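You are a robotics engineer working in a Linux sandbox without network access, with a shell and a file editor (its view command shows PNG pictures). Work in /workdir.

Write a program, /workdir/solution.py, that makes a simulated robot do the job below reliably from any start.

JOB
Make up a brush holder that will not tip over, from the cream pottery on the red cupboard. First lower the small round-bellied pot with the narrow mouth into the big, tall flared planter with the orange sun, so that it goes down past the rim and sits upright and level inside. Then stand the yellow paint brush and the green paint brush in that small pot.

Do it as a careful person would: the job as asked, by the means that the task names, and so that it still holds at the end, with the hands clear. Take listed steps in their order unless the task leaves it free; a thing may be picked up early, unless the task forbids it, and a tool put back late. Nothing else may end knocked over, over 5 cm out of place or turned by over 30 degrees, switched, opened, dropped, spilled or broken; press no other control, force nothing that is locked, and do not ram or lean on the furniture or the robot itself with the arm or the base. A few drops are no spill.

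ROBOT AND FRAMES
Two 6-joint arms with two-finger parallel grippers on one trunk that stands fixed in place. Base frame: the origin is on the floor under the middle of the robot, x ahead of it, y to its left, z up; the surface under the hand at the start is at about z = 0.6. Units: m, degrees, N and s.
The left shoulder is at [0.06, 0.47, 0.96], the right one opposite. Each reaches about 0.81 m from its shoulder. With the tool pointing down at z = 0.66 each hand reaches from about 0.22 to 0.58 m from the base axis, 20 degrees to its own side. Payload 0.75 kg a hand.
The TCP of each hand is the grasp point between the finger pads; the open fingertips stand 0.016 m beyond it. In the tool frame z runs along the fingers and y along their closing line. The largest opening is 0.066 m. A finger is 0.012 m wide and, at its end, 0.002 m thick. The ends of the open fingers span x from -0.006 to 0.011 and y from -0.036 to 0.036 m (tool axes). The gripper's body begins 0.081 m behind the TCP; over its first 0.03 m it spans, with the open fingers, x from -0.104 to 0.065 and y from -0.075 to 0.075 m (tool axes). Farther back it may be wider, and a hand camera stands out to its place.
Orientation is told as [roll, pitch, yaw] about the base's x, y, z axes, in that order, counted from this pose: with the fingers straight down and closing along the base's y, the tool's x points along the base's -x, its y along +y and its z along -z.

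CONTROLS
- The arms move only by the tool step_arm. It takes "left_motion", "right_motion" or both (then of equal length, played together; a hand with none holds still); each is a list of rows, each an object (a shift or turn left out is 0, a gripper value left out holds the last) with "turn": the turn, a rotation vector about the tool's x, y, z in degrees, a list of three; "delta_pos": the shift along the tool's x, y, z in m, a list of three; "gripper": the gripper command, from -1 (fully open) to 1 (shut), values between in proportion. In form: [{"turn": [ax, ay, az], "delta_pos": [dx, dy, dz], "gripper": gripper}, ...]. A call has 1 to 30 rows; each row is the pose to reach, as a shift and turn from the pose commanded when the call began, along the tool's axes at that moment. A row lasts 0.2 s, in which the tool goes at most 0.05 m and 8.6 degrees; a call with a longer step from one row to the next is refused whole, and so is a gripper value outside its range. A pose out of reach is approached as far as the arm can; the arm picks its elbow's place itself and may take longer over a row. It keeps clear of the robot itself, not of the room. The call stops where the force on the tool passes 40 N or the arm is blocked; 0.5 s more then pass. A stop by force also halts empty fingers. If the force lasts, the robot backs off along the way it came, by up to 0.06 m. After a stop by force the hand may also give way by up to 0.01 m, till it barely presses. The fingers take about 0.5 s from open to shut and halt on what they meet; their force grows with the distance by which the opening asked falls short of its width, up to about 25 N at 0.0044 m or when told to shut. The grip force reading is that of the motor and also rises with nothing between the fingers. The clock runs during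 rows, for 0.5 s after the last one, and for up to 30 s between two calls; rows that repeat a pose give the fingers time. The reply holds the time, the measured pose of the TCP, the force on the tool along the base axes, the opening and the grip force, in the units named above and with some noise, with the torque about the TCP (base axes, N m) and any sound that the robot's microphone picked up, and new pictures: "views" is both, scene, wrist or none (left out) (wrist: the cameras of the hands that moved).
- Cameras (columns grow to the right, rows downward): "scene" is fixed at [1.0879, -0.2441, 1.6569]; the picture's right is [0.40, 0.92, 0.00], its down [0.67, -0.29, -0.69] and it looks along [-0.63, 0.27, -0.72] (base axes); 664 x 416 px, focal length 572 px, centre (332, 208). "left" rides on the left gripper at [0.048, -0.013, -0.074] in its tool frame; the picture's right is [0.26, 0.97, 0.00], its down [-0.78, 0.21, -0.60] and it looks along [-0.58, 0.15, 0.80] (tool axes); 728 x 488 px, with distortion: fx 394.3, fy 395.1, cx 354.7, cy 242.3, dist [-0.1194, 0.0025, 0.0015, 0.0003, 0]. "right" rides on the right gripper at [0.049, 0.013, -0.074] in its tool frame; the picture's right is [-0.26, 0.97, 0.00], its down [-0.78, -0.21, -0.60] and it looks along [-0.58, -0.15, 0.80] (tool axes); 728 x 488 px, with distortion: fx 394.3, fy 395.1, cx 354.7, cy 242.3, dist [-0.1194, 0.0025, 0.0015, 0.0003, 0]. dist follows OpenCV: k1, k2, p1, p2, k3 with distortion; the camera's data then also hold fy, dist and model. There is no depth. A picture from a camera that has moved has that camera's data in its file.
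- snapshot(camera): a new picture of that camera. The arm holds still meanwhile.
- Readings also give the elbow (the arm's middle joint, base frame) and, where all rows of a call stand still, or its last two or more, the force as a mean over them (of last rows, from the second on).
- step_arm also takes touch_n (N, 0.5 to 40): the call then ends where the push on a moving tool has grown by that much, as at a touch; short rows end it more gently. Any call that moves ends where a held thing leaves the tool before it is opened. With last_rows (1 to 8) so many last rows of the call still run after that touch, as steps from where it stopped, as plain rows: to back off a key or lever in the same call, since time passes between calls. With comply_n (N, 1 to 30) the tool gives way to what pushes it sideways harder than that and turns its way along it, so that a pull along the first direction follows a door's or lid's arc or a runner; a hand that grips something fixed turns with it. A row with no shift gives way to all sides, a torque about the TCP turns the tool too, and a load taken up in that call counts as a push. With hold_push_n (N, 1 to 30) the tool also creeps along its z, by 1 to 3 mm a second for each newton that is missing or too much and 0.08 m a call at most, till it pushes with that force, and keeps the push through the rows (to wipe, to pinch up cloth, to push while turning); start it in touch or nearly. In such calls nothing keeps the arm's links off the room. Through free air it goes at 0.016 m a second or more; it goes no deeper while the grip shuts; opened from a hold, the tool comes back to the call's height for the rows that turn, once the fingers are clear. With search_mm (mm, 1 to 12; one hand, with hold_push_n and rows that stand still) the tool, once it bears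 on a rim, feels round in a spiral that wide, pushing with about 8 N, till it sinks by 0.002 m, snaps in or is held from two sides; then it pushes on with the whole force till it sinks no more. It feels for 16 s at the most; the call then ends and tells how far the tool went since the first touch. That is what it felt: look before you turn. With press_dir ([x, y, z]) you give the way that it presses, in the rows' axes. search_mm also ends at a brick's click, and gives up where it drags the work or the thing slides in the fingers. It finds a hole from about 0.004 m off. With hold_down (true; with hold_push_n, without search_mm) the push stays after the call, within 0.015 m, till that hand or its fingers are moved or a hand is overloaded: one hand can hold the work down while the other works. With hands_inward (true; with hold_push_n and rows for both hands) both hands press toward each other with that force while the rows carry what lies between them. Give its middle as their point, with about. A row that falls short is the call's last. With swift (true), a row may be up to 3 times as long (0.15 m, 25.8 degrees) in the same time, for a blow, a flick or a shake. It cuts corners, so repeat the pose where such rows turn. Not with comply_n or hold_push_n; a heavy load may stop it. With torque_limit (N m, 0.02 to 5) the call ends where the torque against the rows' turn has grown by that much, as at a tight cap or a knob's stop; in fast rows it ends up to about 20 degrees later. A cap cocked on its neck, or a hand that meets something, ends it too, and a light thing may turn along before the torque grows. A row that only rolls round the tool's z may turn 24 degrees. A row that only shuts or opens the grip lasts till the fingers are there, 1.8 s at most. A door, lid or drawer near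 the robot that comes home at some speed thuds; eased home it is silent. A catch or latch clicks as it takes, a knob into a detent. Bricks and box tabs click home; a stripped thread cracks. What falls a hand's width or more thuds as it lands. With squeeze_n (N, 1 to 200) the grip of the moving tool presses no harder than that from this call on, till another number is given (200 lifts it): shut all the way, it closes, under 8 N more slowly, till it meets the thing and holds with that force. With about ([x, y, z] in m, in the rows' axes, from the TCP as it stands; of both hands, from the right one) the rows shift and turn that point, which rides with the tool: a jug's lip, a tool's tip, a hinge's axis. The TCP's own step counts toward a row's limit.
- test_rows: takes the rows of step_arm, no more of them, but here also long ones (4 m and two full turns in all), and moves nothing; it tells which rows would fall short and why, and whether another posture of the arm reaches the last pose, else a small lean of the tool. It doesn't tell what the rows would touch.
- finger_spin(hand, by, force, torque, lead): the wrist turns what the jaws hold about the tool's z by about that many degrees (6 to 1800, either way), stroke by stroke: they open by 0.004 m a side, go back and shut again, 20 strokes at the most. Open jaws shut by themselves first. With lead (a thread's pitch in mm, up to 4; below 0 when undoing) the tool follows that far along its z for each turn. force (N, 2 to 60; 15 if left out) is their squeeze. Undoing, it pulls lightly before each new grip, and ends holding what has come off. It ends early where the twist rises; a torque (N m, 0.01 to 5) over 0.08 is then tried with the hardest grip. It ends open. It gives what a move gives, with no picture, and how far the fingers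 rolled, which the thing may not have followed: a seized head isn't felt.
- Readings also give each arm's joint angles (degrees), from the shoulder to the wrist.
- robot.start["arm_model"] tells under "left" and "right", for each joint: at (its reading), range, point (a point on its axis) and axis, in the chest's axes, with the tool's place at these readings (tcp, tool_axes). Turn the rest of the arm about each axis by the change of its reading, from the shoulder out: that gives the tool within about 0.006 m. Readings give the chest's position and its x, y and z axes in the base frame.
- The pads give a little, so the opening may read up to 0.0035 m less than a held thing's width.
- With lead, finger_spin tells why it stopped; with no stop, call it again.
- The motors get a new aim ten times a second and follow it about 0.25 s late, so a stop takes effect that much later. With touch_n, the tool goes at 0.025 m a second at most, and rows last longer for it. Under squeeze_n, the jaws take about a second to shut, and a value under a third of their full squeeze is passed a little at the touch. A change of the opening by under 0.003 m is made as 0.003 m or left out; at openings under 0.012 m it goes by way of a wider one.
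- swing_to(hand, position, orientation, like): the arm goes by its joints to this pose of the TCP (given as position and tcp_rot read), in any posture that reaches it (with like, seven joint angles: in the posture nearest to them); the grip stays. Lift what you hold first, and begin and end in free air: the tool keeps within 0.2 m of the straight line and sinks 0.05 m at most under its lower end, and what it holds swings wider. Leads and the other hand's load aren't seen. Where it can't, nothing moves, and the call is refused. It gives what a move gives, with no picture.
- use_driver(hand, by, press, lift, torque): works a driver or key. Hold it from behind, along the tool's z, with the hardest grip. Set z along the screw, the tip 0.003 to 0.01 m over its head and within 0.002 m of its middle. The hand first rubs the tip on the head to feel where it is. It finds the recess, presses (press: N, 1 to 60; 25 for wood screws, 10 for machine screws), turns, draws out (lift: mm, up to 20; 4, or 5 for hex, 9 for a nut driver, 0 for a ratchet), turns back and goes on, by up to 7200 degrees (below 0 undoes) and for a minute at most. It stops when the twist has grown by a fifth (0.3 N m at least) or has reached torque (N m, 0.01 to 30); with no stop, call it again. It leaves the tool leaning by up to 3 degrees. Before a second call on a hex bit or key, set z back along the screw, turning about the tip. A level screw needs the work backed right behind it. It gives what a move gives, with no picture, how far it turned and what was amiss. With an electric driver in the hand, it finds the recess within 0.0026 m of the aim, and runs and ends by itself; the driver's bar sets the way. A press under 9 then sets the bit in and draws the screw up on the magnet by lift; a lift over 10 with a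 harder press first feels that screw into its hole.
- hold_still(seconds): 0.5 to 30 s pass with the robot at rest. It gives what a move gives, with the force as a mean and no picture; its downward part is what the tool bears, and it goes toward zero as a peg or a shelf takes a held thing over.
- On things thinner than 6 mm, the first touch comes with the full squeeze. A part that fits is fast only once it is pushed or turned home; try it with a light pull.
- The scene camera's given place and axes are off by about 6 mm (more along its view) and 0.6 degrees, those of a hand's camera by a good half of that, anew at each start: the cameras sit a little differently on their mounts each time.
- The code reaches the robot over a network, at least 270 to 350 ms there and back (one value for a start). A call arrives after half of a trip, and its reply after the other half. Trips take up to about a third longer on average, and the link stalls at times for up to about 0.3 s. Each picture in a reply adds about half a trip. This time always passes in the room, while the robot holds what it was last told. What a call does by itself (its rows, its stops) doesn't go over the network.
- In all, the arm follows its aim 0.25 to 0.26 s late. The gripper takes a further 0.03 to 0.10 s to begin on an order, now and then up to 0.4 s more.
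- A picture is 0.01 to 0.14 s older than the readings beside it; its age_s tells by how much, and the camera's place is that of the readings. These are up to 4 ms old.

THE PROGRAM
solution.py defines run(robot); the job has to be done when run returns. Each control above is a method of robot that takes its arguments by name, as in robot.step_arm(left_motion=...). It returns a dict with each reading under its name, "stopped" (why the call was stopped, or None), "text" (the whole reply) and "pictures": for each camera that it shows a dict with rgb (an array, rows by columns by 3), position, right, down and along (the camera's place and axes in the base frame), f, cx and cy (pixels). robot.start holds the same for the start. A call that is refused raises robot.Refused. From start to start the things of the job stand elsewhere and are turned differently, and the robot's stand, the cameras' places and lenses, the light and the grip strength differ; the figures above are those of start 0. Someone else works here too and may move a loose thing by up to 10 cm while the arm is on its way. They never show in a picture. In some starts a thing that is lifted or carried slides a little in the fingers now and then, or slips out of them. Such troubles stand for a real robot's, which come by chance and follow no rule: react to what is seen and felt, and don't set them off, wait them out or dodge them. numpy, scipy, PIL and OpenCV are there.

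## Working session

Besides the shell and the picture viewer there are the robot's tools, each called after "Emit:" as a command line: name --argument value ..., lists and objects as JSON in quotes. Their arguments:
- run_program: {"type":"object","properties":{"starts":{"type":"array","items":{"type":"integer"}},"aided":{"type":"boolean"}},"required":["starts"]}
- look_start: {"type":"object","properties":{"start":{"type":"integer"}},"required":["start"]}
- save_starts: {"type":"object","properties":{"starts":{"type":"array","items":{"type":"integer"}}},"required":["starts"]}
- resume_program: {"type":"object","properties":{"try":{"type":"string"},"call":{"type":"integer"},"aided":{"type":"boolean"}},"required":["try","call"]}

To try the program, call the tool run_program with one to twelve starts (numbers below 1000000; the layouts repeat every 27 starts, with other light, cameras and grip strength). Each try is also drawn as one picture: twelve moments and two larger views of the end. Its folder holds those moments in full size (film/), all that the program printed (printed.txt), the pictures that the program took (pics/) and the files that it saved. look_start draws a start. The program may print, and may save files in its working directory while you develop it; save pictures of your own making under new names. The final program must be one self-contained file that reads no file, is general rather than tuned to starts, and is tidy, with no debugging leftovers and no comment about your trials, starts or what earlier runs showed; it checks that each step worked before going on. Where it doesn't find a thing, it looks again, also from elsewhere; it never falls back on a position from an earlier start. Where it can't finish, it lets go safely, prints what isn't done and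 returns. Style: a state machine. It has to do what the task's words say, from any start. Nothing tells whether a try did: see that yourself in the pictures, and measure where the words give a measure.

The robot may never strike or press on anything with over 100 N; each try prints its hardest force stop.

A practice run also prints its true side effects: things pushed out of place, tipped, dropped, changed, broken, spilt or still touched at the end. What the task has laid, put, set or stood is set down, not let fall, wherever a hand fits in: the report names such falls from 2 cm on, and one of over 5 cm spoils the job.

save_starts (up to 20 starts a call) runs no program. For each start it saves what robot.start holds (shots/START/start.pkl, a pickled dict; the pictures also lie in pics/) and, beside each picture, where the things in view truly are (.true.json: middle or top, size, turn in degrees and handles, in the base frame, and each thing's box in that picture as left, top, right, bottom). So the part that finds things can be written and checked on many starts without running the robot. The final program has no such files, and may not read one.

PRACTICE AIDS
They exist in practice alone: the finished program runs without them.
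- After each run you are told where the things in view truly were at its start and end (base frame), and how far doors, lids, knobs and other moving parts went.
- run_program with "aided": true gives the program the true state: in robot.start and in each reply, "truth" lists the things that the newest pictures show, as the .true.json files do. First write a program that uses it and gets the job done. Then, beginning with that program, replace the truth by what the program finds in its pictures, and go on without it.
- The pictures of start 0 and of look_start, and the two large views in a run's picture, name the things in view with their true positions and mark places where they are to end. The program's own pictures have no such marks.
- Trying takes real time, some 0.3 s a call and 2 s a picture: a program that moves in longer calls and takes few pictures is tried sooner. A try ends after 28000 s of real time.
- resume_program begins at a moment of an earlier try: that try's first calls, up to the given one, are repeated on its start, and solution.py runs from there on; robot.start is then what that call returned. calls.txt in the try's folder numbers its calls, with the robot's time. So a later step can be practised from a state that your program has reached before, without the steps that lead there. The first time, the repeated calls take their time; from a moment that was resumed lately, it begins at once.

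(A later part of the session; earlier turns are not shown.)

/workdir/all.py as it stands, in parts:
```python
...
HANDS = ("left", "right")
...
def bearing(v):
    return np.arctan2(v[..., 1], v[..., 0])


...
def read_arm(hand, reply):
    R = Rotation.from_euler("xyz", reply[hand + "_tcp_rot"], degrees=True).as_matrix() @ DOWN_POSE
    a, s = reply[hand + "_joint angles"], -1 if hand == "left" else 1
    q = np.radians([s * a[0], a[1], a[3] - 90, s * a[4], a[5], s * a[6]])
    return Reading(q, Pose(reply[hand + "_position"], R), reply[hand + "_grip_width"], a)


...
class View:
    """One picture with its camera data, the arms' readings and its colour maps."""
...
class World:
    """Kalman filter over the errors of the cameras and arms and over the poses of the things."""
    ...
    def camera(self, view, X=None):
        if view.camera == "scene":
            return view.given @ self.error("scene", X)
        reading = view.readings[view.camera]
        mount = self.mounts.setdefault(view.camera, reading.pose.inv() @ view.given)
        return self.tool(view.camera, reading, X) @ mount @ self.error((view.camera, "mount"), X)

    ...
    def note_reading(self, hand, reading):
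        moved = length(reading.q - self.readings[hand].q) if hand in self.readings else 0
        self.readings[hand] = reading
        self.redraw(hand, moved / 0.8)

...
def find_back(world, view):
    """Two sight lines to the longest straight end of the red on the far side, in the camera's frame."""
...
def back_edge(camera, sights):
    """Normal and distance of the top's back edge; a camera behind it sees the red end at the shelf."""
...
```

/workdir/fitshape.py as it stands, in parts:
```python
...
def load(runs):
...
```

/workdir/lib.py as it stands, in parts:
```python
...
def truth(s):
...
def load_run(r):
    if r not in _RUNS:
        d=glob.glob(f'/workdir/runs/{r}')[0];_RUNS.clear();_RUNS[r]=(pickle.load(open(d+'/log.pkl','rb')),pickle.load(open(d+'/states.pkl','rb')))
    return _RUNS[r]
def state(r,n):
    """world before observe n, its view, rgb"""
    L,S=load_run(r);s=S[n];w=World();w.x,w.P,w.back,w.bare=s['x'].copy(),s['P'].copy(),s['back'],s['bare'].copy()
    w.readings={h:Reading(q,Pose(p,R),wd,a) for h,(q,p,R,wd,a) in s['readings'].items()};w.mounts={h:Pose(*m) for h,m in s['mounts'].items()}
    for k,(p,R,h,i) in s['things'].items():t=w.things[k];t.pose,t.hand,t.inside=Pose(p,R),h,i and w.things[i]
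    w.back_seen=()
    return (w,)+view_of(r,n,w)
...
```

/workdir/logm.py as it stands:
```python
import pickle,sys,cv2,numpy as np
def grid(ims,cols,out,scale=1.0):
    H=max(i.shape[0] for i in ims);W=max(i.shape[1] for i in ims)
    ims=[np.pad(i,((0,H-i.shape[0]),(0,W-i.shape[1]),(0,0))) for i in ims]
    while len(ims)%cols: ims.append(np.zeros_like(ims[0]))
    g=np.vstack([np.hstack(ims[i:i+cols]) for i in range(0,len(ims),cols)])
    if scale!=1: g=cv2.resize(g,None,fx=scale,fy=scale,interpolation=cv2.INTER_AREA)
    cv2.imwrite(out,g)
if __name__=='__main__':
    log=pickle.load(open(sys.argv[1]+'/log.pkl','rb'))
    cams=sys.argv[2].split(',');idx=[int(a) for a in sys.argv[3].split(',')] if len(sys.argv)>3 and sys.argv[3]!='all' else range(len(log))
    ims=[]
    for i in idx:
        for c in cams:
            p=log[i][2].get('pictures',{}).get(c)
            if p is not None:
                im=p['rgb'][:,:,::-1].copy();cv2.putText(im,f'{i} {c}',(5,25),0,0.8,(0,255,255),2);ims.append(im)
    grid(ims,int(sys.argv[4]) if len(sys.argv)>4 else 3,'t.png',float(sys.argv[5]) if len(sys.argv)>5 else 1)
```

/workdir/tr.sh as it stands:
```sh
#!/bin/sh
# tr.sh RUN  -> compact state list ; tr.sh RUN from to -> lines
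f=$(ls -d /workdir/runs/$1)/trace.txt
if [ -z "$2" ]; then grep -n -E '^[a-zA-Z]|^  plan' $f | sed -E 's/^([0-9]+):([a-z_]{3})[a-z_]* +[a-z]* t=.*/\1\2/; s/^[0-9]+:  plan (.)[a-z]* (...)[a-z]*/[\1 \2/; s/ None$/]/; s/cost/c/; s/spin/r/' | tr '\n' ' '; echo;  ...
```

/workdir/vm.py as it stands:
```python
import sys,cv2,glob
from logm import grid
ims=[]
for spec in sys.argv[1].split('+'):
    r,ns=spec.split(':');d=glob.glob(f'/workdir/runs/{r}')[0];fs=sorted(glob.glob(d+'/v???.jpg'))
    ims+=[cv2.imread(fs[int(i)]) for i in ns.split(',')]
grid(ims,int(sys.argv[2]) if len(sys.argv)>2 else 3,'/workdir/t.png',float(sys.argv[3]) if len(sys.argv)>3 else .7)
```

View /workdir/runs/016_start40/film.png

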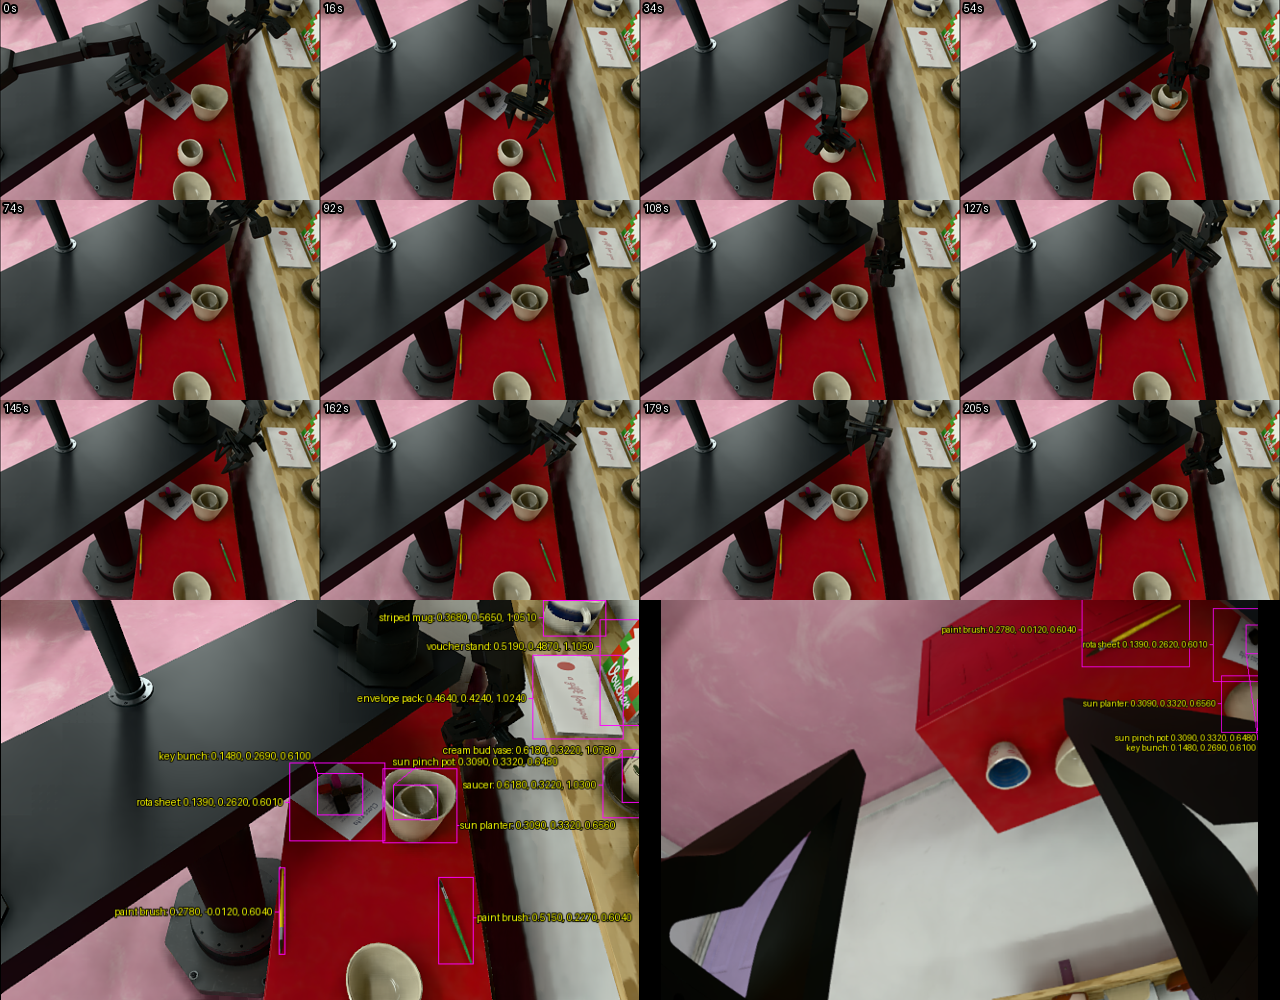

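```bash
cd /workdir && ./tr.sh 016_start40 36 130 200; cat lib.py
```

```text
 c23 l err [1.4 -0. -0.5] 0.1deg q [-28 33 41 9 29 -74] F [-9.5 5.9 4.6] w4.3 
 c24 l err [-0.8 1.2 2.8] 0.4deg q [-28 35 40 10 28 -74] F [-9.2 3.2 14.3] w4.3 
 v15 l pot*[311,336,606]t2 pla[311,333,600] yel[326,497,604]t90y134 gre[516,230,604]t90y150 pot58/115 pla6/15
release pot t=61 w 4.3 66.0
 c27 l err [1.1 -0.2 0.8] 0.3deg q [-29 30 40 8 34 -72] F [-4.3 3. -9.4] w18.4 
 c28 l err [0.3 -1.3 0. ] 0.3deg q [-29 22 41 6 40 -71] F [8.3 -4.1 -10.7] w18.4 
inspect pot t=67 w 18.4 66.0
 c29 l err [-0.7 2.7 1.8] 0.3deg q [-18 11 24 -14 78 -9] F [-2.3 -0.8 -9.2] w66.0 
 v16 s pot@[312,333,605]t1 pla[311,333,600] yel[319,506,604]t90y134 gre[516,230,604]t90y150 pot35/48 pla40/48 yel13/18 gre18/18
 v17 l pot@[312,332,605]t2 pla[311,333,600] yel[319,506,604]t90y134 gre[516,230,604]t90y150 pot48/48 pla102/138 yel0/18 gre18/18
 c31 l err [-3.1 -1. 0.6] 0.2deg q [-23 -6 15 -11 99 -16] F [-0.8 0.8 -8.6] w66.0 
 v18 s pot@[312,331,605]t2 pla[311,333,600] yel[319,506,604]t90y134 gre[516,230,604]t90y150 pot38/48 pla40/48 yel12/18 gre18/18
 v19 l pot@[312,331,605]t2 pla[311,333,600] yel[318,505,604]t90y134 gre[515,230,604]t90y150 pot37/48 pla72/89 yel7/18 gre18/18
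decide pot t=74 w 66.0 66.0
 plan left yellow s105 p-15 spin0 cost3.3 [355. 72.1 604. ]
approach yellow t=74 w 66.0 66.0
 c34 l legs2 err [13. -150.5 277.6] 36.2deg q [-20 2 20 -4 86 -8] F [5.9 -2.3 4.1] w32.0 
SETBACK the left arm stopped in row 5 (left hand): the force on the tool passed its limit at 40 N (the readings are from after the stop); the commanded pose is now the measured one
recover yellow t=78 w 32.0 66.0
 v20 s pot@[312,331,605]t2 pla[311,333,600] yel[318,506,604]t90y134 gre[515,230,604]t90y150 pot37/48 pla41/48 yel11/18 gre18/18
 v21 l pot@[312,331,605]t2 pla[311,333,600] yel? gre[515,230,604]t90y150 pot44/48 pla80/119 gre0/18
decide yellow t=79 w 32.0 66.0
inspect yellow t=79 w 32.0 66.0
 c36 l err [0.4 1.3 2.8] 0.7deg q [-25 12 24 -6 78 1] F [3.2 -1.1 5.6] w66.0 
 v22 s pot@[311,330,605]t2 pla[311,333,600] yel? gre[515,230,604]t90y150 pot39/48 pla40/48 gre18/18
 v23 l pot@[312,331,605]t2 pla[311,333,600] yel? gre[515,230,604]t90y150 pot47/48 pla109/140 gre18/18
 locate yel? None 0 
 c38 l err [0.3 0.3 0.3] 0.7deg q [-31 4 9 -6 101 -11] F [-0.5 2.2 -9.5] w66.0 
 v24 s pot@[311,330,605]t3 pla[311,333,600] yel[325,498,604]t90y135 gre[515,230,604]t90y150 pot38/48 pla40/48 yel14/18 gre18/18
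 v25 l pot@[311,330,605]t3 pla[311,333,600] yel[325,498,604]t90y135 gre[515,230,604]t90y150 pot46/48 pla81/95 yel0/18 gre18/18
decide yellow t=87 w 66.0 66.0
 plan left yellow s122 p-15 spin0 cost3.3 [355. 72.1 604. ]
approach yellow t=87 w 66.0 66.0
 c41 l err [55.9 -113.3 159.4] 20.7deg q [-18 19 23 9 67 4] F [4.6 -2.3 4.4] w32.0 
SETBACK the left arm stopped in row 8 (left hand): the arm was blocked; the commanded pose is now the measured one
recover yellow t=91 w 32.0 66.0
 v26 s pot@[311,330,605]t3 pla[311,333,600] yel[325,498,604]t90y134 gre[515,230,604]t90y150 pot38/48 pla40/48 yel12/18 gre18/18
 v27 l pot@[312,330,605]t3 pla[311,333,600] yel[325,498,604]t90y134 gre[515,230,604]t90y150 pot48/48 pla28/84 yel0/18 gre0/18
decide yellow t=92 w 32.0 66.0
inspect yellow t=92 w 32.0 66.0
 c43 l err [1.4 0.2 -2.6] 0.3deg q [-20 17 21 -8 79 13] F [-2.7 1.7 -9.6] w66.0 
 v28 s pot@[312,330,605]t3 pla[311,333,600] yel[325,498,604]t90y134 gre[515,230,604]t90y150 pot38/48 pla40/48 yel13/18 gre18/18
 v29 l pot@[312,330,605]t3 pla[311,333,600] yel[327,497,604]t90y134 gre[516,231,604]t90y150 pot48/48 pla93/140 yel7/18 gre18/18
 c45 l err [-0.8 -0.2 0.1] 0.3deg q [-29 5 15 -3 94 2] F [0.3 1.2 -8.2] w66.0 
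 v30 s pot@[312,330,605]t3 pla[311,333,600] yel[322,502,604]t90y134 gre[516,230,604]t90y150 pot39/48 pla40/48 yel13/18 gre18/18
 v31 l pot@[312,330,605]t3 pla[311,333,600] yel[322,502,604]t90y134 gre[516,231,604]t90y150 pot47/48 pla80/106 yel0/18 gre18/18
decide yellow t=99 w 66.0 66.0
 plan left yellow s105 p-15 spin0 cost3.3 [355. 72.1 604. ]
approach yellow t=99 w 66.0 66.0
 c48 l err [2.8 -14. 12.6] 1.8deg q [-4 36 39 24 30 21] F [-3. -0.5 6. ] w32.0 
SETBACK the left arm stopped in row 11 (left hand): the arm was blocked; the commanded pose is now the measured one
recover yellow t=105 w 32.0 66.0
 c49 l err [0.1 -0.3 -0.9] 0.1deg q [-4 24 41 19 39 27] F [9.7 1.3 -12.6] w32.0 
 v32 s pot@[312,330,605]t3 pla[311,333,600] yel[322,502,604]t90y134 gre[516,230,604]t90y150 pot41/48 pla44/48 yel10/18 gre18/18
 v33 l pot@[312,330,605]t3 pla[311,333,600] yel? gre[516,230,604]t90y150
decide yellow t=108 w 32.0 66.0
inspect yellow t=108 w 32.0 66.0
 c52 l err [7.3 139.4 -119.2] 13.5deg q [-9 22 37 14 49 24] F [-1.6 -0.7 2.6] w66.0 
SETBACK the left arm stopped in row 3 (left hand): the arm was blocked; the commanded pose is now the measured one
recover yellow t=111 w 66.0 66.0
 v34 s pot@[312,330,605]t3 pla[311,333,600] yel? gre[515,230,604]t90y150 pot40/48 pla41/48 gre18/18
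 v35 l pot@[311,329,605]t3 pla[310,333,600] yel? gre[515,230,604]t90y150 pot3/42 pla33/78 gre5/5
decide yellow t=112 w 66.0 66.0
inspect yellow t=112 w 66.0 66.0
 c55 l err [14.8 93.7 -82.2] 22.0deg q [-15 19 30 5 61 10] F [-3. 1.1 2.9] w66.0 
SETBACK the left arm stopped in row 5 (left hand): the arm was blocked; the commanded pose is now the measured one
recover yellow t=116 w 66.0 66.0
 v36 s pot@[311,329,605]t3 pla[310,333,600] yel? gre[515,230,604]t90y150 pot42/48 pla40/48 gre18/18
 v37 l pot@[311,330,606]t3 pla[310,333,600] yel? gre[515,230,604]t90y150 pot30/48 pla55/120 gre18/18
decide yellow t=117 w 66.0 66.0
inspect yellow t=117 w 66.0 66.0
 c57 l err [-2.3 0.6 2.7] 0.3deg q [-25 7 32 -9 67 -12] F [10.3 -4.4 -5.5] w66.0 
 v38 s pot@[311,329,606]t3 pla[310,333,600] yel? gre[515,230,604]t90y150 pot40/48 pla41/48 gre18/18
 v39 l pot@[311,330,606]t3 pla[310,333,600] yel? gre[515,230,604]t90y150 pot47/48 pla103/140 gre18/18
 locate yel? None 0 
 c59 l err [-3.8 -3.3 -3.2] 1.0deg q [-19 2 27 -19 63 -103] F [-2.5 -4.4 -13.4] w66.0 
 v40 s pot@[311,329,606]t3 pla[310,333,600] yel? gre[515,230,604]t90y150 pot40/48 pla40/48 gre18/18
 v41 l pot@[311,330,606]t3 pla[310,333,600] yel? gre[515,230,604]t90y150 pot46/48 pla96/120 gre1/1
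 locate yel? None 0 
 c62 l err [36.7 -96.1 -83. ] 98.9deg q [-20 -2 32 -20 66 -89] F [2.8 -2. 2.3] w66.0 
SETBACK the left arm stopped in row 6 (left hand): the force on the tool passed its limit at 45 N (the readings are from after the stop); the commanded pose is now the measured one
recover yellow t=132 w 66.0 66.0
 v42 s pot@[311,330,606]t3 pla[310,333,600] yel? gre[515,230,604]t90y150 pot39/48 pla40/48 gre18/18
 v43 l pot@[311,330,606]t3 pla[310,333,600] yel? gre[515,230,604]t90y150 pot45/48 pla94/125 gre12/12
decide yellow t=133 w 66.0 66.0
inspect yellow t=133 w 66.0 66.0
 c64 l err [-0. 1.4 2.4] 0.7deg q [-7 -8 46 -34 56 -53] F [12.5 -2.8 -2.4] w66.0 
 v44 s pot@[311,329,606]t3 pla[310,333,600] yel? gre[515,230,604]t90y150 pot39/48 pla40/48 gre18/18
 v45 l pot@[311,329,606]t3 pla[310,333,600] yel? gre[515,230,604]t90y150 pot45/48 pla105/132 gre18/18
 locate yel? None 0 
 c67 l err [-1.9 28.4 -99. ] 9.7deg q [-10 -8 42 -31 61 -61] F [4.3 -1.8 2.2] w66.0 
SETBACK the left arm stopped in row 3 (left hand): the force on the tool passed its limit at 40 N (the readings are from after the stop); the commanded pose is now the measured one
recover yellow t=140 w 66.0 66.0
 v46 s pot@[311,329,606]t3 pla[310,333,600] yel[326,497,604]t90y134 gre[515,230,604]t90y150 pot42/48 pla40/48 yel13/18 gre18/18
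 v47 l pot@[311,329,606]t3 pla[310,333,600] yel[326,497,604]t90y134 gre[515,230,604]t90y150 pot42/48 pla100/122 yel0/18 gre18/18
"""dev helpers: load the sources as one module, truth, overlays"""
import glob,pickle,json,sys,time
import numpy as np,cv2
np.set_printoptions(suppress=True,linewidth=200,precision=3)
exec(compile(''.join(open(f).read() for f in sorted(glob.glob('/workdir/src/[a-y]_*.py'))),'/workdir/all.py','exec'))
open('/workdir/all.py','w').write(''.join(open(f).read() for f in sorted(glob.glob('/workdir/src/[a-y]_*.py'))))
from logm import grid as montage
NAMES={'pot':'sun pinch pot','planter':'sun planter','bowl':'sun bowl','cup':'doodled cup'}
def truth(s):
    out={};br=[]
    for s2 in (s,s+27,s-27):
      for c in('scene','left','right'):
        try: th=json.load(open(f'/workdir/shots/{s2}/pics/000_{c}.true.json'))['things']
        except FileNotFoundError: continue
        for t in th:
            for n,k in NAMES.items():
                if t['name']==k and n not in out: out[n]=np.array(t.get('centre',t.get('top')))
            if t['name']=='paint brush' and not any(length(np.array(t['centre'])-b[0])<.01 for b in br): br.append((np.array(t['centre']),np.radians(t['yaw'])))
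            if t['name']=='key bunch':
                n=heading(np.radians(t['yaw']+70));out['back']=(n,n@np.array(t['centre'])+.283);out['keys']=np.array(t['centre'])
    br.sort(key=lambda b:b[0]@out['back'][0] if 'back' in out else b[0][0]+b[0][1])
    for n,b in zip(('yellow','green'),br): out[n]=b
    return out
def overlay(world,view,rgb):
    im=(255*(rgb[:,:,::-1]/255.)**.75).astype('u1').copy()
    things=[t for t in world.things.values() if t.known]
    if view.camera!='scene': things.append(world.fingers[view.camera])
    for thing,f,u,ok,scale,J in world.gather(view,things,world.x):
        for p,o in zip(u,ok):
            if o: cv2.circle(im,(int(round(p[0]*8)),int(round(p[1]*8))),8 if len(u)>2 else 20,(255,255,0) if thing.name in('pot','yellow') else (255,0,255) if thing.name=='green' else (0,255,0),-1 if len(u)>2 else 1,cv2.LINE_AA,3)
    return im
def errors(world,T):
    o={}
    for n,t in world.things.items():
        if n not in T: continue
        if not t.known: o[n]=None;continue
        P=world.where(t)
        if isinstance(t,Vessel): o[n]=np.round(1e3*(P.p-T[n])[:2]).astype(int).tolist()
        else: o[n]=np.round(np.r_[1e3*(P.p+.09*P.axis-T[n][0])[:2],(np.degrees(np.arctan2(P.axis[1],P.axis[0])-T[n][1])+180)%360-180]).astype(int).tolist()
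    return o
_RUNS={}
def load_run(r):
    if r not in _RUNS:
        d=glob.glob(f'/workdir/runs/{r}')[0];_RUNS.clear();_RUNS[r]=(pickle.load(open(d+'/log.pkl','rb')),pickle.load(open(d+'/states.pkl','rb')))
    return _RUNS[r]
def state(r,n):
    """world before observe n, its view, rgb"""
    L,S=load_run(r);s=S[n];w=World();w.x,w.P,w.back,w.bare=s['x'].copy(),s['P'].copy(),s['back'],s['bare'].copy()
    w.readings={h:Reading(q,Pose(p,R),wd,a) for h,(q,p,R,wd,a) in s['readings'].items()};w.mounts={h:Pose(*m) for h,m in s['mounts'].items()}
    for k,(p,R,h,i) in s['things'].items():t=w.things[k];t.pose,t.hand,t.inside=Pose(p,R),h,i and w.things[i]
    w.back_seen=()
    return (w,)+view_of(r,n,w)
def view_of(r,n,w):
    L,S=load_run(r);s=S[n];p=dict(L[s['call']][2]['pictures'][s['camera']]);p['rgb']=cv2.imdecode(p['rgb'],1)
    return View(s['camera'],p,{h:Reading(q,Pose(pp,R),wd,a) for h,(q,pp,R,wd,a) in s['readings'].items()}),p['rgb']
def show(w,t):
    if not t.known:return t.name[:3]+'?'
    P=w.where(t);c=P.p if is_pottery(t) else P.p+.09*P.axis
    return t.name[:3]+('*' if t.hand else '@' if t.inside else '')+str(np.round(1e3*c).astype(int).tolist()).replace(' ','')+'t%.0f'%np.degrees(tilt(P))+('' if is_pottery(t) else 'y%.0f'%np.degrees(np.arctan2(P.axis[1],P.axis[0])))
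def crop(w,v,im,thing,size=.11,px=300):
    c=w.camera(v).inv().apply(w.where(thing,v).p[None]+.09*UP);u=v.pixels(c)[0];k=px/(2*size*v.f[0]/c[0,2])
    return cv2.warpAffine(im,np.array([[k,0,px/2-k*u[0]],[0,k,px/2-k*u[1]]]),(px,px),flags=cv2.INTER_CUBIC)
```

```bash
cd /workdir && ./tr.sh 016_start40 1 16 200; cat > t1.py <<'E'
from lib import *
T=truth(40%27);print('true back',T['back'],np.degrees(bearing(T['back'][0])))
for n in (0,3,4,10,19,20,26,42):
    w,v,im=state('016_start40',n);print(n,w.back and (np.degrees(bearing(w.back[0])),w.back[1]))
L,S=load_run('016_start40')
for c in (33,34,40,41,61,62):
    print(c,L[c][0],L[c][2]['text'][:700].replace('\n',' | '));print()
E
python3 t1.py; python3 vm.py 016_start40:0,3,20,21 2 1
```

```text
survey t=0 w 66.0 66.0
 v0 s pot[416,122,600] pla[312,329,600] yel? gre[517,228,604]t90y151 pot81/82 pla40/48 gre18/18
 v1 l pot[414,124,600] pla[309,332,600] yel? gre[515,230,604]t90y151 pot92/108 pla49/50 gre7/18
 v2 r pot[415,125,600] pla[310,334,600] yel? gre[515,231,604]t90y151 pot74/111 pla20/26 gre0/18
 c3 l err [0.7 1.9 -4.2] 0.3deg q [-15 -30 25 0 86 2] F [7.9 -4.3 2.5] w66.0 
 c4 r err [-0. 0.9 -3.3] 0.5deg q [31 -30 25 -1 86 0] F [8.3 6.9 7.9] w66.0 
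 v3 s pot[414,126,600] pla[310,334,600] yel[327,497,604]t90y134 gre[515,231,604]t90y151 pot81/82 pla41/48 yel13/18 gre18/18
decide t=10 w 66.0 66.0
 c6 l err [-2.4 2.7 -7.1] 0.7deg q [-37 29 12 -28 32 -117] F [-10.3 9.2 4.1] w66.0 
 v4 s pot[414,126,600] pla[310,334,600] yel[327,497,604]t90y134 gre[515,231,604]t90y151 pot81/82 pla20/48 yel12/18 gre18/18
 v5 l pot[415,126,600] pla[311,335,600] yel[328,499,604]t90y134 gre[517,231,604]t90y150 pot145/145 pla43/56 gre6/18
decide pot t=16 w 66.0 66.0
 plan left pot g0 spin0 cost2.9 None
approach pot t=16 w 66.0 66.0
 c8 l err [-1.3 -2.2 -1.9] 0.5deg q [-48 45 0 25 36 23] F [-10.6 13.2 4.6] w34.0 
 v6 s pot[415,126,600] pla[311,335,600] yel[328,499,604]t90y134 gre[516,231,604]t90y150 pot57/82 pla27/48 yel13/18 gre18/18
true back (array([0.707, 0.707, 0.   ]), np.float64(0.5778635277547903)) 45.0
0 None
3 (np.float64(45.8867591448923), np.float64(0.6553570707909894))
4 (np.float64(45.82663232796383), np.float64(0.6570266926091728))
10 (np.float64(45.610671804568504), np.float64(0.6564855482055535))
19 (np.float64(45.68699780579122), np.float64(0.656599423246765))
20 (np.float64(45.69182569523283), np.float64(0.6565936453206038))
26 (np.float64(45.68351905082634), np.float64(0.6563894228825661))
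42 (np.float64(45.69909960881652), np.float64(0.6558440411601685))
33 step_arm clock: 77.2 | left_position: [0.3243, 0.3603, 0.9551] | left_tcp_rot: [-1.4, 18.0, -11.6] | left_contact_force: [-6.9, 1.9, -4.9] | left_moment: [0.07, -0.66, -0.24] | left_grip_width: 0.032 | left_grip_force: 0.1 | left_joint angles: [19.8, 1.7, 0.0, 110.4, 3.9, 85.6, 7.5] | left_elbow: [0.125, 0.447, 1.2579] | right_position: [0.2601, -0.3552, 1.0813] | right_tcp_rot: [-1.0, -9.8, 30.7] | right_contact_force: [-0.1, 0.4, 2.3] | right_moment: [-0.14, 0.3, 0.02] | right_grip_width: 0.066 | right_grip_force: 0.0 | right_joint angles: [30.8, -30.7, 0.0, 115.0, -1.0, 85.9, 0.1] | right_elbow: [-0.0279, -0.5221, 1.2481] | left joints allow a turn about the tool's z of: [180.0, -160.0] | chest position: [0.0001, 0.0, 0.9602] | chest 

34 swing_to clock: 78.2 | left_position: [0.3242, 0.3604, 0.9552] | left_tcp_rot: [-1.3, 18.1, -11.4] | left_contact_force: [5.9, -2.3, 4.1] | left_moment: [0.1, 0.31, -0.03] | left_grip_width: 0.032 | left_grip_force: 0.0 | left_joint angles: [19.8, 1.7, 0.0, 110.4, 3.9, 85.6, 7.6] | left_elbow: [0.1239, 0.447, 1.258] | right_position: [0.2601, -0.3552, 1.0812] | right_tcp_rot: [-1.0, -9.8, 30.7] | right_contact_force: [-0.3, 0.4, 2.2] | right_moment: [-0.16, 0.29, -0.02] | right_grip_width: 0.066 | right_grip_force: 0.1 | right_joint angles: [30.8, -30.7, 0.0, 115.0, -1.0, 85.9, 0.1] | right_elbow: [-0.0279, -0.5221, 1.2481] | chest position: [0.0001, 0.0, 0.9602] | chest axes: [[1.0, 0.0, 0.0], [0.0, 1.0, 0.0], [0.0, 0.0, 1.0]] | stops s

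40 step_arm clock: 90.3 | left_position: [0.3626, 0.4029, 0.8352] | left_tcp_rot: [5.9, 20.4, -25.2] | left_contact_force: [-6.9, 2.5, -5.6] | left_moment: [-0.07, -0.21, -0.11] | left_grip_width: 0.032 | left_grip_force: 0.0 | left_joint angles: [17.9, 18.9, 0.0, 113.6, -9.1, 67.2, -3.4] | left_elbow: [0.2059, 0.423, 1.224] | right_position: [0.2602, -0.355, 1.0811] | right_tcp_rot: [-1.0, -9.9, 30.7] | right_contact_force: [0.1, -1.1, 0.2] | right_moment: [-0.04, 0.12, 0.04] | right_grip_width: 0.066 | right_grip_force: 0.1 | right_joint angles: [30.8, -30.7, 0.0, 115.1, -1.0, 85.8, 0.1] | right_elbow: [-0.0279, -0.5221, 1.2481] | left joints allow a turn about the tool's z of: [170.0, -170.0] | the left wrist leant on something, up to 

41 swing_to clock: 91.4 | left_position: [0.3631, 0.4017, 0.8361] | left_tcp_rot: [5.8, 20.3, -25.4] | left_contact_force: [4.6, -2.3, 4.4] | left_moment: [0.18, 0.33, 0.06] | left_grip_width: 0.032 | left_grip_force: 0.1 | left_joint angles: [18.0, 18.9, 0.0, 113.4, -9.0, 67.4, -3.6] | left_elbow: [0.2059, 0.423, 1.224] | right_position: [0.2602, -0.355, 1.0811] | right_tcp_rot: [-1.0, -9.9, 30.7] | right_contact_force: [0.7, 0.2, 1.4] | right_moment: [-0.04, 0.11, -0.01] | right_grip_width: 0.066 | right_grip_force: 0.0 | right_joint angles: [30.8, -30.7, 0.0, 115.1, -1.0, 85.8, 0.1] | right_elbow: [-0.0279, -0.5221, 1.2481] | chest position: [0.0001, 0.0, 0.9602] | chest axes: [[1.0, 0.0, 0.0], [0.0, 1.0, 0.0], [0.0, 0.0, 1.0]] | stops s

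61 step_arm clock: 130.7 | left_position: [0.3181, 0.3137, 0.9227] | left_tcp_rot: [6.9, 16.9, 79.9] | left_contact_force: [-10.9, 2.9, -0.5] | left_moment: [0.13, 0.22, -0.17] | left_grip_width: 0.066 | left_grip_force: 0.0 | left_joint angles: [19.6, -1.9, 0.0, 121.7, 19.6, 65.8, 89.4] | left_elbow: [0.1071, 0.4531, 1.2619] | right_position: [0.2603, -0.3549, 1.0811] | right_tcp_rot: [-1.0, -10.0, 30.8] | right_contact_force: [0.1, 0.2, 0.4] | right_moment: [0.01, 0.03, -0.02] | right_grip_width: 0.066 | right_grip_force: 0.0 | right_joint angles: [30.8, -30.7, 0.0, 115.1, -1.1, 85.7, 0.1] | right_elbow: [-0.0279, -0.5221, 1.2481] | left joints allow a turn about the tool's z of: [260.0, -80.0] | chest position: [0.0001, 0.0, 0.9602] | ch

62 swing_to clock: 131.8 | left_position: [0.3186, 0.3135, 0.9227] | left_tcp_rot: [6.8, 17.0, 79.8] | left_contact_force: [2.8, -2.0, 2.3] | left_moment: [0.07, -0.05, 0.0] | left_grip_width: 0.066 | left_grip_force: 0.1 | left_joint angles: [19.5, -1.9, 0.0, 121.7, 19.6, 65.7, 89.3] | left_elbow: [0.1071, 0.4531, 1.2619] | right_position: [0.2603, -0.3549, 1.0811] | right_tcp_rot: [-1.0, -10.0, 30.8] | right_contact_force: [0.3, 0.9, -0.1] | right_moment: [-0.02, 0.03, -0.04] | right_grip_width: 0.066 | right_grip_force: 0.0 | right_joint angles: [30.8, -30.7, 0.0, 115.1, -1.1, 85.7, 0.1] | right_elbow: [-0.0279, -0.5221, 1.2481] | chest position: [0.0001, 0.0, 0.9602] | chest axes: [[1.0, 0.0, 0.0], [0.0, 1.0, 0.0], [0.0, 0.0, 1.0]] | st
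```

View /workdir/t.png

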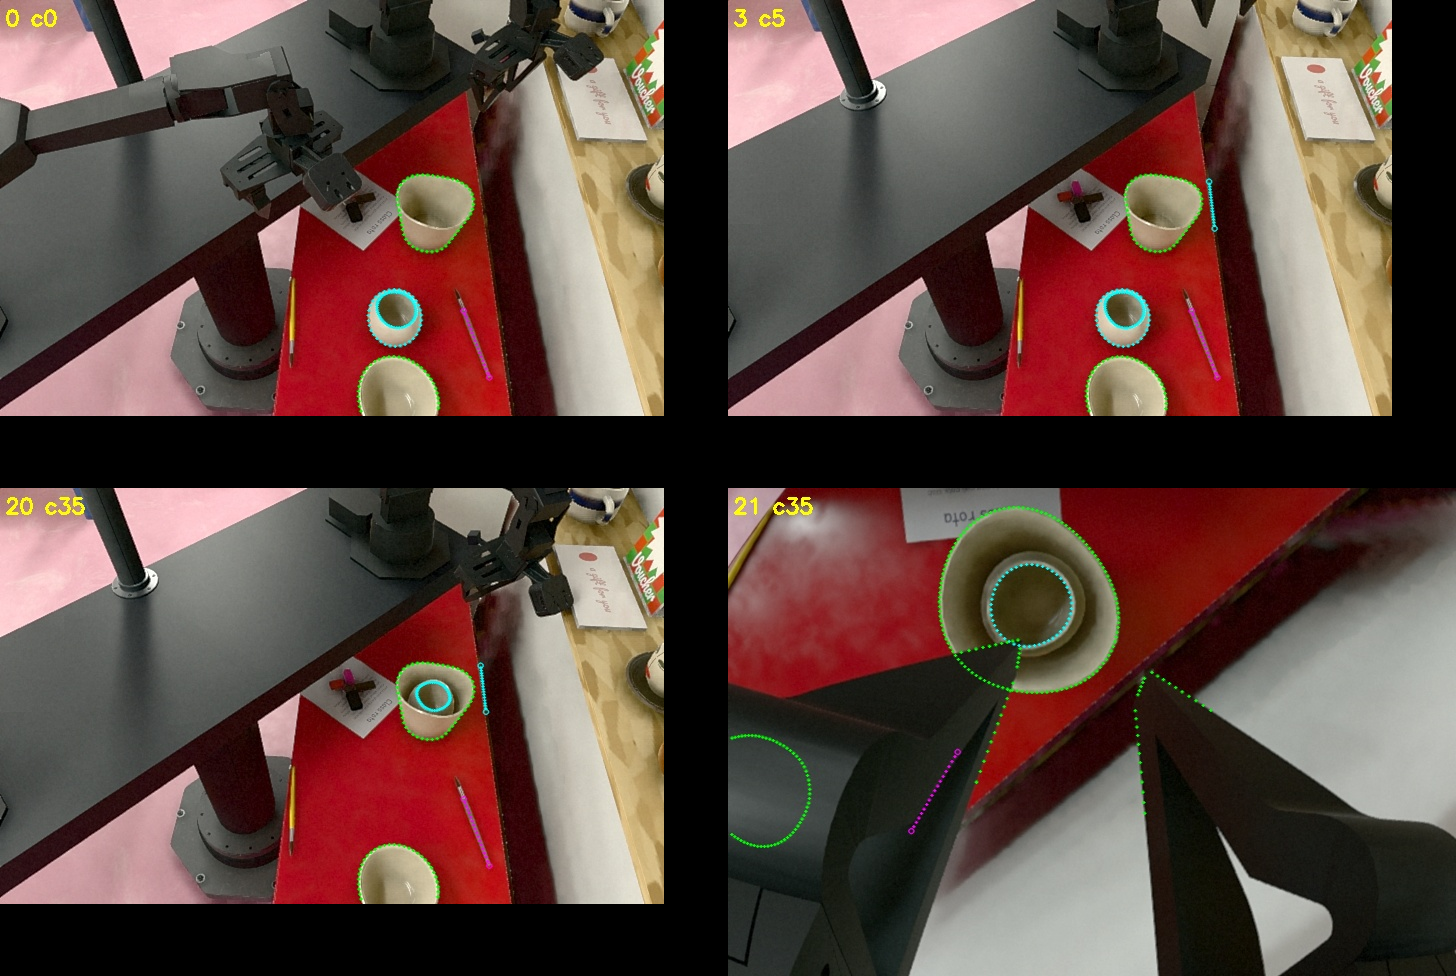

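Emit:
save_starts --starts '[100,101,102,103,104,105,106,107,108,109,110,111,112,113,114,115,116,117,118,119]'

```text
shots/100: start.pkl, pics/000_scene.true.json, pics/000_right.true.json, pics/000_left.true.json
shots/101: start.pkl, pics/000_scene.true.json, pics/000_right.true.json, pics/000_left.true.json
shots/102: start.pkl, pics/000_scene.true.json, pics/000_right.true.json, pics/000_left.true.json
shots/103: start.pkl, pics/000_scene.true.json, pics/000_right.true.json, pics/000_left.true.json
shots/104: start.pkl, pics/000_scene.true.json, pics/000_right.true.json, pics/000_left.true.json
shots/105: start.pkl, pics/000_scene.true.json, pics/000_right.true.json, pics/000_left.true.json
shots/106: start.pkl, pics/000_scene.true.json, pics/000_right.true.json, pics/000_left.true.json
shots/107: start.pkl, pics/000_scene.true.json, pics/000_right.true.json, pics/000_left.true.json
shots/108: start.pkl, pics/000_scene.true.json, pics/000_right.true.json, pics/000_left.true.json
shots/109: start.pkl, pics/000_scene.true.json, pics/000_right.true.json, pics/000_left.true.json
shots/110: start.pkl, pics/000_scene.true.json, pics/000_right.true.json, pics/000_left.true.json
shots/111: start.pkl, pics/000_scene.true.json, pics/000_right.true.json, pics/000_left.true.json
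shots/112: start.pkl, pics/000_scene.true.json, pics/000_right.true.json, pics/000_left.true.json
shots/113: start.pkl, pics/000_scene.true.json, pics/000_right.true.json, pics/000_left.true.json
shots/114: start.pkl, pics/000_scene.true.json, pics/000_right.true.json, pics/000_left.true.json
shots/115: start.pkl, pics/000_scene.true.json, pics/000_right.true.json, pics/000_left.true.json
shots/116: start.pkl, pics/000_scene.true.json, pics/000_right.true.json, pics/000_left.true.json
shots/117: start.pkl, pics/000_scene.true.json, pics/000_right.true.json, pics/000_left.true.json
shots/118: start.pkl, pics/000_scene.true.json, pics/000_right.true.json, pics/000_left.true.json
shots/119: start.pkl, pics/000_scene.true.json, pics/000_right.true.json, pics/000_left.true.json
```

```bash
cd /workdir; cat t_scene.py; df -h . | tail -1; du -sh shots runs
```

```text
from lib import *
worst=[]
for s in (range(40) if len(sys.argv)<2 else map(int,sys.argv[1].split(','))):
    d=pickle.load(open(f'shots/{s}/start.pkl','rb'));T=truth(s);w=World();t0=time.time()
    for h in HANDS:w.note_reading(h,read_arm(h,d))
    o=[]
    for c in ('scene',)+HANDS:
        v=View(c,d['pictures'][c],w.readings);observe(w,v);e=errors(w,T)
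        bad={k:x for k,x in e.items() if (x is None and k not in('bowl','cup')) or (x is not None and (np.hypot(*x[:2])>22 or (len(x)>2 and abs(x[2])>8)))}
        bad.update({n:'inside' for n,t in w.things.items() if t.inside})
        if bad:o.append((c,bad))
    if o:print(s,o,flush=True)
print('done')
/dev/vda        252G  6.1G   76G   8% /
246M	shots
4.4G	runs
```

Emit:
save_starts --starts '[120,121,122,123,124,125,126,127,128,129,130,131,132,133,134,135,136,137,138,139]'

```text
shots/120: start.pkl, pics/000_scene.true.json, pics/000_right.true.json, pics/000_left.true.json
shots/121: start.pkl, pics/000_scene.true.json, pics/000_right.true.json, pics/000_left.true.json
shots/122: start.pkl, pics/000_scene.true.json, pics/000_right.true.json, pics/000_left.true.json
shots/123: start.pkl, pics/000_scene.true.json, pics/000_right.true.json, pics/000_left.true.json
shots/124: start.pkl, pics/000_scene.true.json, pics/000_right.true.json, pics/000_left.true.json
shots/125: start.pkl, pics/000_scene.true.json, pics/000_right.true.json, pics/000_left.true.json
shots/126: start.pkl, pics/000_scene.true.json, pics/000_right.true.json, pics/000_left.true.json
shots/127: start.pkl, pics/000_scene.true.json, pics/000_right.true.json, pics/000_left.true.json
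shots/128: start.pkl, pics/000_scene.true.json, pics/000_right.true.json, pics/000_left.true.json
shots/129: start.pkl, pics/000_scene.true.json, pics/000_right.true.json, pics/000_left.true.json
shots/130: start.pkl, pics/000_scene.true.json, pics/000_right.true.json, pics/000_left.true.json
shots/131: start.pkl, pics/000_scene.true.json, pics/000_right.true.json, pics/000_left.true.json
shots/132: start.pkl, pics/000_scene.true.json, pics/000_right.true.json, pics/000_left.true.json
shots/133: start.pkl, pics/000_scene.true.json, pics/000_right.true.json, pics/000_left.true.json
shots/134: start.pkl, pics/000_scene.true.json, pics/000_right.true.json, pics/000_left.true.json
shots/135: start.pkl, pics/000_scene.true.json, pics/000_right.true.json, pics/000_left.true.json
shots/136: start.pkl, pics/000_scene.true.json, pics/000_right.true.json, pics/000_left.true.json
shots/137: start.pkl, pics/000_scene.true.json, pics/000_right.true.json, pics/000_left.true.json
shots/138: start.pkl, pics/000_scene.true.json, pics/000_right.true.json, pics/000_left.true.json
shots/139: start.pkl, pics/000_scene.true.json, pics/000_right.true.json, pics/000_left.true.json
```

Emit:
save_starts --starts '[140,141,142,143,144,145,146,147,148,149,150,151,152,153,154,155,156,157,158,159]'

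```text
shots/140: start.pkl, pics/000_scene.true.json, pics/000_right.true.json, pics/000_left.true.json
shots/141: start.pkl, pics/000_scene.true.json, pics/000_right.true.json, pics/000_left.true.json
shots/142: start.pkl, pics/000_scene.true.json, pics/000_right.true.json, pics/000_left.true.json
shots/143: start.pkl, pics/000_scene.true.json, pics/000_right.true.json, pics/000_left.true.json
shots/144: start.pkl, pics/000_scene.true.json, pics/000_right.true.json, pics/000_left.true.json
shots/145: start.pkl, pics/000_scene.true.json, pics/000_right.true.json, pics/000_left.true.json
shots/146: start.pkl, pics/000_scene.true.json, pics/000_right.true.json, pics/000_left.true.json
shots/147: start.pkl, pics/000_scene.true.json, pics/000_right.true.json, pics/000_left.true.json
shots/148: start.pkl, pics/000_scene.true.json, pics/000_right.true.json, pics/000_left.true.json
shots/149: start.pkl, pics/000_scene.true.json, pics/000_right.true.json, pics/000_left.true.json
shots/150: start.pkl, pics/000_scene.true.json, pics/000_right.true.json, pics/000_left.true.json
shots/151: start.pkl, pics/000_scene.true.json, pics/000_right.true.json, pics/000_left.true.json
shots/152: start.pkl, pics/000_scene.true.json, pics/000_right.true.json, pics/000_left.true.json
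shots/153: start.pkl, pics/000_scene.true.json, pics/000_right.true.json, pics/000_left.true.json
shots/154: start.pkl, pics/000_scene.true.json, pics/000_right.true.json, pics/000_left.true.json
shots/155: start.pkl, pics/000_scene.true.json, pics/000_right.true.json, pics/000_left.true.json
shots/156: start.pkl, pics/000_scene.true.json, pics/000_right.true.json, pics/000_left.true.json
shots/157: start.pkl, pics/000_scene.true.json, pics/000_right.true.json, pics/000_left.true.json
shots/158: start.pkl, pics/000_scene.true.json, pics/000_right.true.json, pics/000_left.true.json
shots/159: start.pkl, pics/000_scene.true.json, pics/000_right.true.json, pics/000_left.true.json
```

Emit:
save_starts --starts '[160,161,162,163,164,165,166,167,168,169,170,171,172,173,174,175,176,177,178,179]'

```text
shots/160: start.pkl, pics/000_scene.true.json, pics/000_right.true.json, pics/000_left.true.json
shots/161: start.pkl, pics/000_scene.true.json, pics/000_right.true.json, pics/000_left.true.json
shots/162: start.pkl, pics/000_scene.true.json, pics/000_right.true.json, pics/000_left.true.json
shots/163: start.pkl, pics/000_scene.true.json, pics/000_right.true.json, pics/000_left.true.json
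shots/164: start.pkl, pics/000_scene.true.json, pics/000_right.true.json, pics/000_left.true.json
shots/165: start.pkl, pics/000_scene.true.json, pics/000_right.true.json, pics/000_left.true.json
shots/166: start.pkl, pics/000_scene.true.json, pics/000_right.true.json, pics/000_left.true.json
shots/167: start.pkl, pics/000_scene.true.json, pics/000_right.true.json, pics/000_left.true.json
shots/168: start.pkl, pics/000_scene.true.json, pics/000_right.true.json, pics/000_left.true.json
shots/169: start.pkl, pics/000_scene.true.json, pics/000_right.true.json, pics/000_left.true.json
shots/170: start.pkl, pics/000_scene.true.json, pics/000_right.true.json, pics/000_left.true.json
shots/171: start.pkl, pics/000_scene.true.json, pics/000_right.true.json, pics/000_left.true.json
shots/172: start.pkl, pics/000_scene.true.json, pics/000_right.true.json, pics/000_left.true.json
shots/173: start.pkl, pics/000_scene.true.json, pics/000_right.true.json, pics/000_left.true.json
shots/174: start.pkl, pics/000_scene.true.json, pics/000_right.true.json, pics/000_left.true.json
shots/175: start.pkl, pics/000_scene.true.json, pics/000_right.true.json, pics/000_left.true.json
shots/176: start.pkl, pics/000_scene.true.json, pics/000_right.true.json, pics/000_left.true.json
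shots/177: start.pkl, pics/000_scene.true.json, pics/000_right.true.json, pics/000_left.true.json
shots/178: start.pkl, pics/000_scene.true.json, pics/000_right.true.json, pics/000_left.true.json
shots/179: start.pkl, pics/000_scene.true.json, pics/000_right.true.json, pics/000_left.true.json
```

Emit:
save_starts --starts '[180,181,182,183,184,185,186,187,188,189,190,191,192,193,194,195,196,197,198,199]'

```text
shots/180: start.pkl, pics/000_scene.true.json, pics/000_right.true.json, pics/000_left.true.json
shots/181: start.pkl, pics/000_scene.true.json, pics/000_right.true.json, pics/000_left.true.json
shots/182: start.pkl, pics/000_scene.true.json, pics/000_right.true.json, pics/000_left.true.json
shots/183: start.pkl, pics/000_scene.true.json, pics/000_right.true.json, pics/000_left.true.json
shots/184: start.pkl, pics/000_scene.true.json, pics/000_right.true.json, pics/000_left.true.json
shots/185: start.pkl, pics/000_scene.true.json, pics/000_right.true.json, pics/000_left.true.json
shots/186: start.pkl, pics/000_scene.true.json, pics/000_right.true.json, pics/000_left.true.json
shots/187: start.pkl, pics/000_scene.true.json, pics/000_right.true.json, pics/000_left.true.json
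shots/188: start.pkl, pics/000_scene.true.json, pics/000_right.true.json, pics/000_left.true.json
shots/189: start.pkl, pics/000_scene.true.json, pics/000_right.true.json, pics/000_left.true.json
shots/190: start.pkl, pics/000_scene.true.json, pics/000_right.true.json, pics/000_left.true.json
shots/191: start.pkl, pics/000_scene.true.json, pics/000_right.true.json, pics/000_left.true.json
shots/192: start.pkl, pics/000_scene.true.json, pics/000_right.true.json, pics/000_left.true.json
shots/193: start.pkl, pics/000_scene.true.json, pics/000_right.true.json, pics/000_left.true.json
shots/194: start.pkl, pics/000_scene.true.json, pics/000_right.true.json, pics/000_left.true.json
shots/195: start.pkl, pics/000_scene.true.json, pics/000_right.true.json, pics/000_left.true.json
shots/196: start.pkl, pics/000_scene.true.json, pics/000_right.true.json, pics/000_left.true.json
shots/197: start.pkl, pics/000_scene.true.json, pics/000_right.true.json, pics/000_left.true.json
shots/198: start.pkl, pics/000_scene.true.json, pics/000_right.true.json, pics/000_left.true.json
shots/199: start.pkl, pics/000_scene.true.json, pics/000_right.true.json, pics/000_left.true.json
```

Emit:
save_starts --starts '[40,41,42,43,44,45,46,47,48,49,50,200,201,202,203,204,205,206,207]'

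```text
shots/40: start.pkl, pics/000_scene.true.json, pics/000_right.true.json, pics/000_left.true.json
shots/41: start.pkl, pics/000_scene.true.json, pics/000_right.true.json, pics/000_left.true.json
shots/42: start.pkl, pics/000_scene.true.json, pics/000_right.true.json, pics/000_left.true.json
shots/43: start.pkl, pics/000_scene.true.json, pics/000_right.true.json, pics/000_left.true.json
shots/44: start.pkl, pics/000_scene.true.json, pics/000_right.true.json, pics/000_left.true.json
shots/45: start.pkl, pics/000_scene.true.json, pics/000_right.true.json, pics/000_left.true.json
shots/46: start.pkl, pics/000_scene.true.json, pics/000_right.true.json, pics/000_left.true.json
shots/47: start.pkl, pics/000_scene.true.json, pics/000_right.true.json, pics/000_left.true.json
shots/48: start.pkl, pics/000_scene.true.json, pics/000_right.true.json, pics/000_left.true.json
shots/49: start.pkl, pics/000_scene.true.json, pics/000_right.true.json, pics/000_left.true.json
shots/50: start.pkl, pics/000_scene.true.json, pics/000_right.true.json, pics/000_left.true.json
shots/200: start.pkl, pics/000_scene.true.json, pics/000_right.true.json, pics/000_left.true.json
shots/201: start.pkl, pics/000_scene.true.json, pics/000_right.true.json, pics/000_left.true.json
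shots/202: start.pkl, pics/000_scene.true.json, pics/000_right.true.json, pics/000_left.true.json
shots/203: start.pkl, pics/000_scene.true.json, pics/000_right.true.json, pics/000_left.true.json
shots/204: start.pkl, pics/000_scene.true.json, pics/000_right.true.json, pics/000_left.true.json
shots/205: start.pkl, pics/000_scene.true.json, pics/000_right.true.json, pics/000_left.true.json
shots/206: start.pkl, pics/000_scene.true.json, pics/000_right.true.json, pics/000_left.true.json
shots/207: start.pkl, pics/000_scene.true.json, pics/000_right.true.json, pics/000_left.true.json
```

```bash
cd /workdir; python3 - <<'E'
import re
s=open('lib.py').read()
s=s.replace("for s2 in (s,s+27,s-27):","for s2 in [s]+list(range(s%27,208,27)):")
open('lib.py','w').write(s)
E
cat > t_back.py <<'E'
from lib import *
S=list(range(51))+list(range(100,208))
E=[]
for s in S:
    d=pickle.load(open(f'shots/{s}/start.pkl','rb'));T=truth(s);w=World()
    for h in HANDS:w.note_reading(h,read_arm(h,d))
    v=View('scene',d['pictures']['scene'],w.readings)
    si=find_back(w,v)
    if si is None: print(s,'none');continue
    b=back_edge(w.camera(v),si);n,o=T['back']
    mid=T['pot']+n*(o-n@T['pot'])
    e=(np.degrees(bearing(b[0])-bearing(n)),1e3*(b[1]-b[0]@mid));E.append(e)
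    if abs(e[0])>2 or abs(e[1])>15:print(s,s%27,np.array(e))
print(np.median(E,0),np.percentile(np.abs(E),90,axis=0))
E
python3 t_back.py
cat > t1.py <<'E'
from lib import *
ims=[]
for s in list(range(100,127)):
    d=pickle.load(open(f'shots/{s}/start.pkl','rb'));im=d['pictures']['scene']['rgb'][:,:,::-1].copy()
    im=cv2.resize(im,None,fx=.4,fy=.4,interpolation=cv2.INTER_AREA);cv2.putText(im,f'{s}/{s%27}',(3,15),0,.5,(0,255,255),1);ims.append(im)
ims+=[0*ims[0]]*3
cv2.imwrite('t.png',np.vstack([np.hstack(ims[i:i+6]) for i in range(0,30,6)]))
E
python3 t1.py
```

```text
2 2 [-1.    15.328]
4 4 [-1.    17.745]
14 14 [ 1.    26.667]
18 18 [-1.    18.572]
26 26 [-2.    13.506]
29 2 [ 0.    30.844]
34 7 [-2.     4.363]
40 13 [ 1.    81.828]
41 14 [-0.    22.136]
42 15 [ 0. 46.]
43 16 [ 0.    18.136]
105 24 [-1.    71.328]
106 25 [  0.    -15.606]
110 2 [ 2.    26.401]
112 4 [ -0.    -17.864]
114 6 [ 1.    16.287]
118 10 [ 2.    13.905]
120 12 [ 1.    16.287]
128 20 [-0. 72.]
134 26 [ 1.    78.717]
144 9 [ 0. 26.]
145 10 [ 1.    20.287]
148 13 [-0.    18.136]
156 21 [ 1.    15.446]
159 24 [ 1.    22.535]
161 26 [ 3.    44.399]
169 7 [-0. 34.]
172 10 [-1.    73.576]
177 15 [  1.    -16.917]
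178 16 [-0.    38.136]
179 17 [ 0.    18.136]
182 20 [-2.    -2.877]
183 21 [ 0. 74.]
184 22 [  1.    -18.172]
186 24 [ 2.    30.401]
187 25 [ -2.    -12.587]
188 26 [  0.    -21.864]
191 2 [ 1.    22.535]
193 4 [-1.    25.732]
195 6 [-6.    13.927]
201 12 [  1.    -31.713]
203 14 [  0.    -17.864]
205 16 [ 0.    26.136]
206 17 [ 2.    17.694]
207 18 [-0.    38.136]
[0.    5.093] [ 1.    26.189]
```

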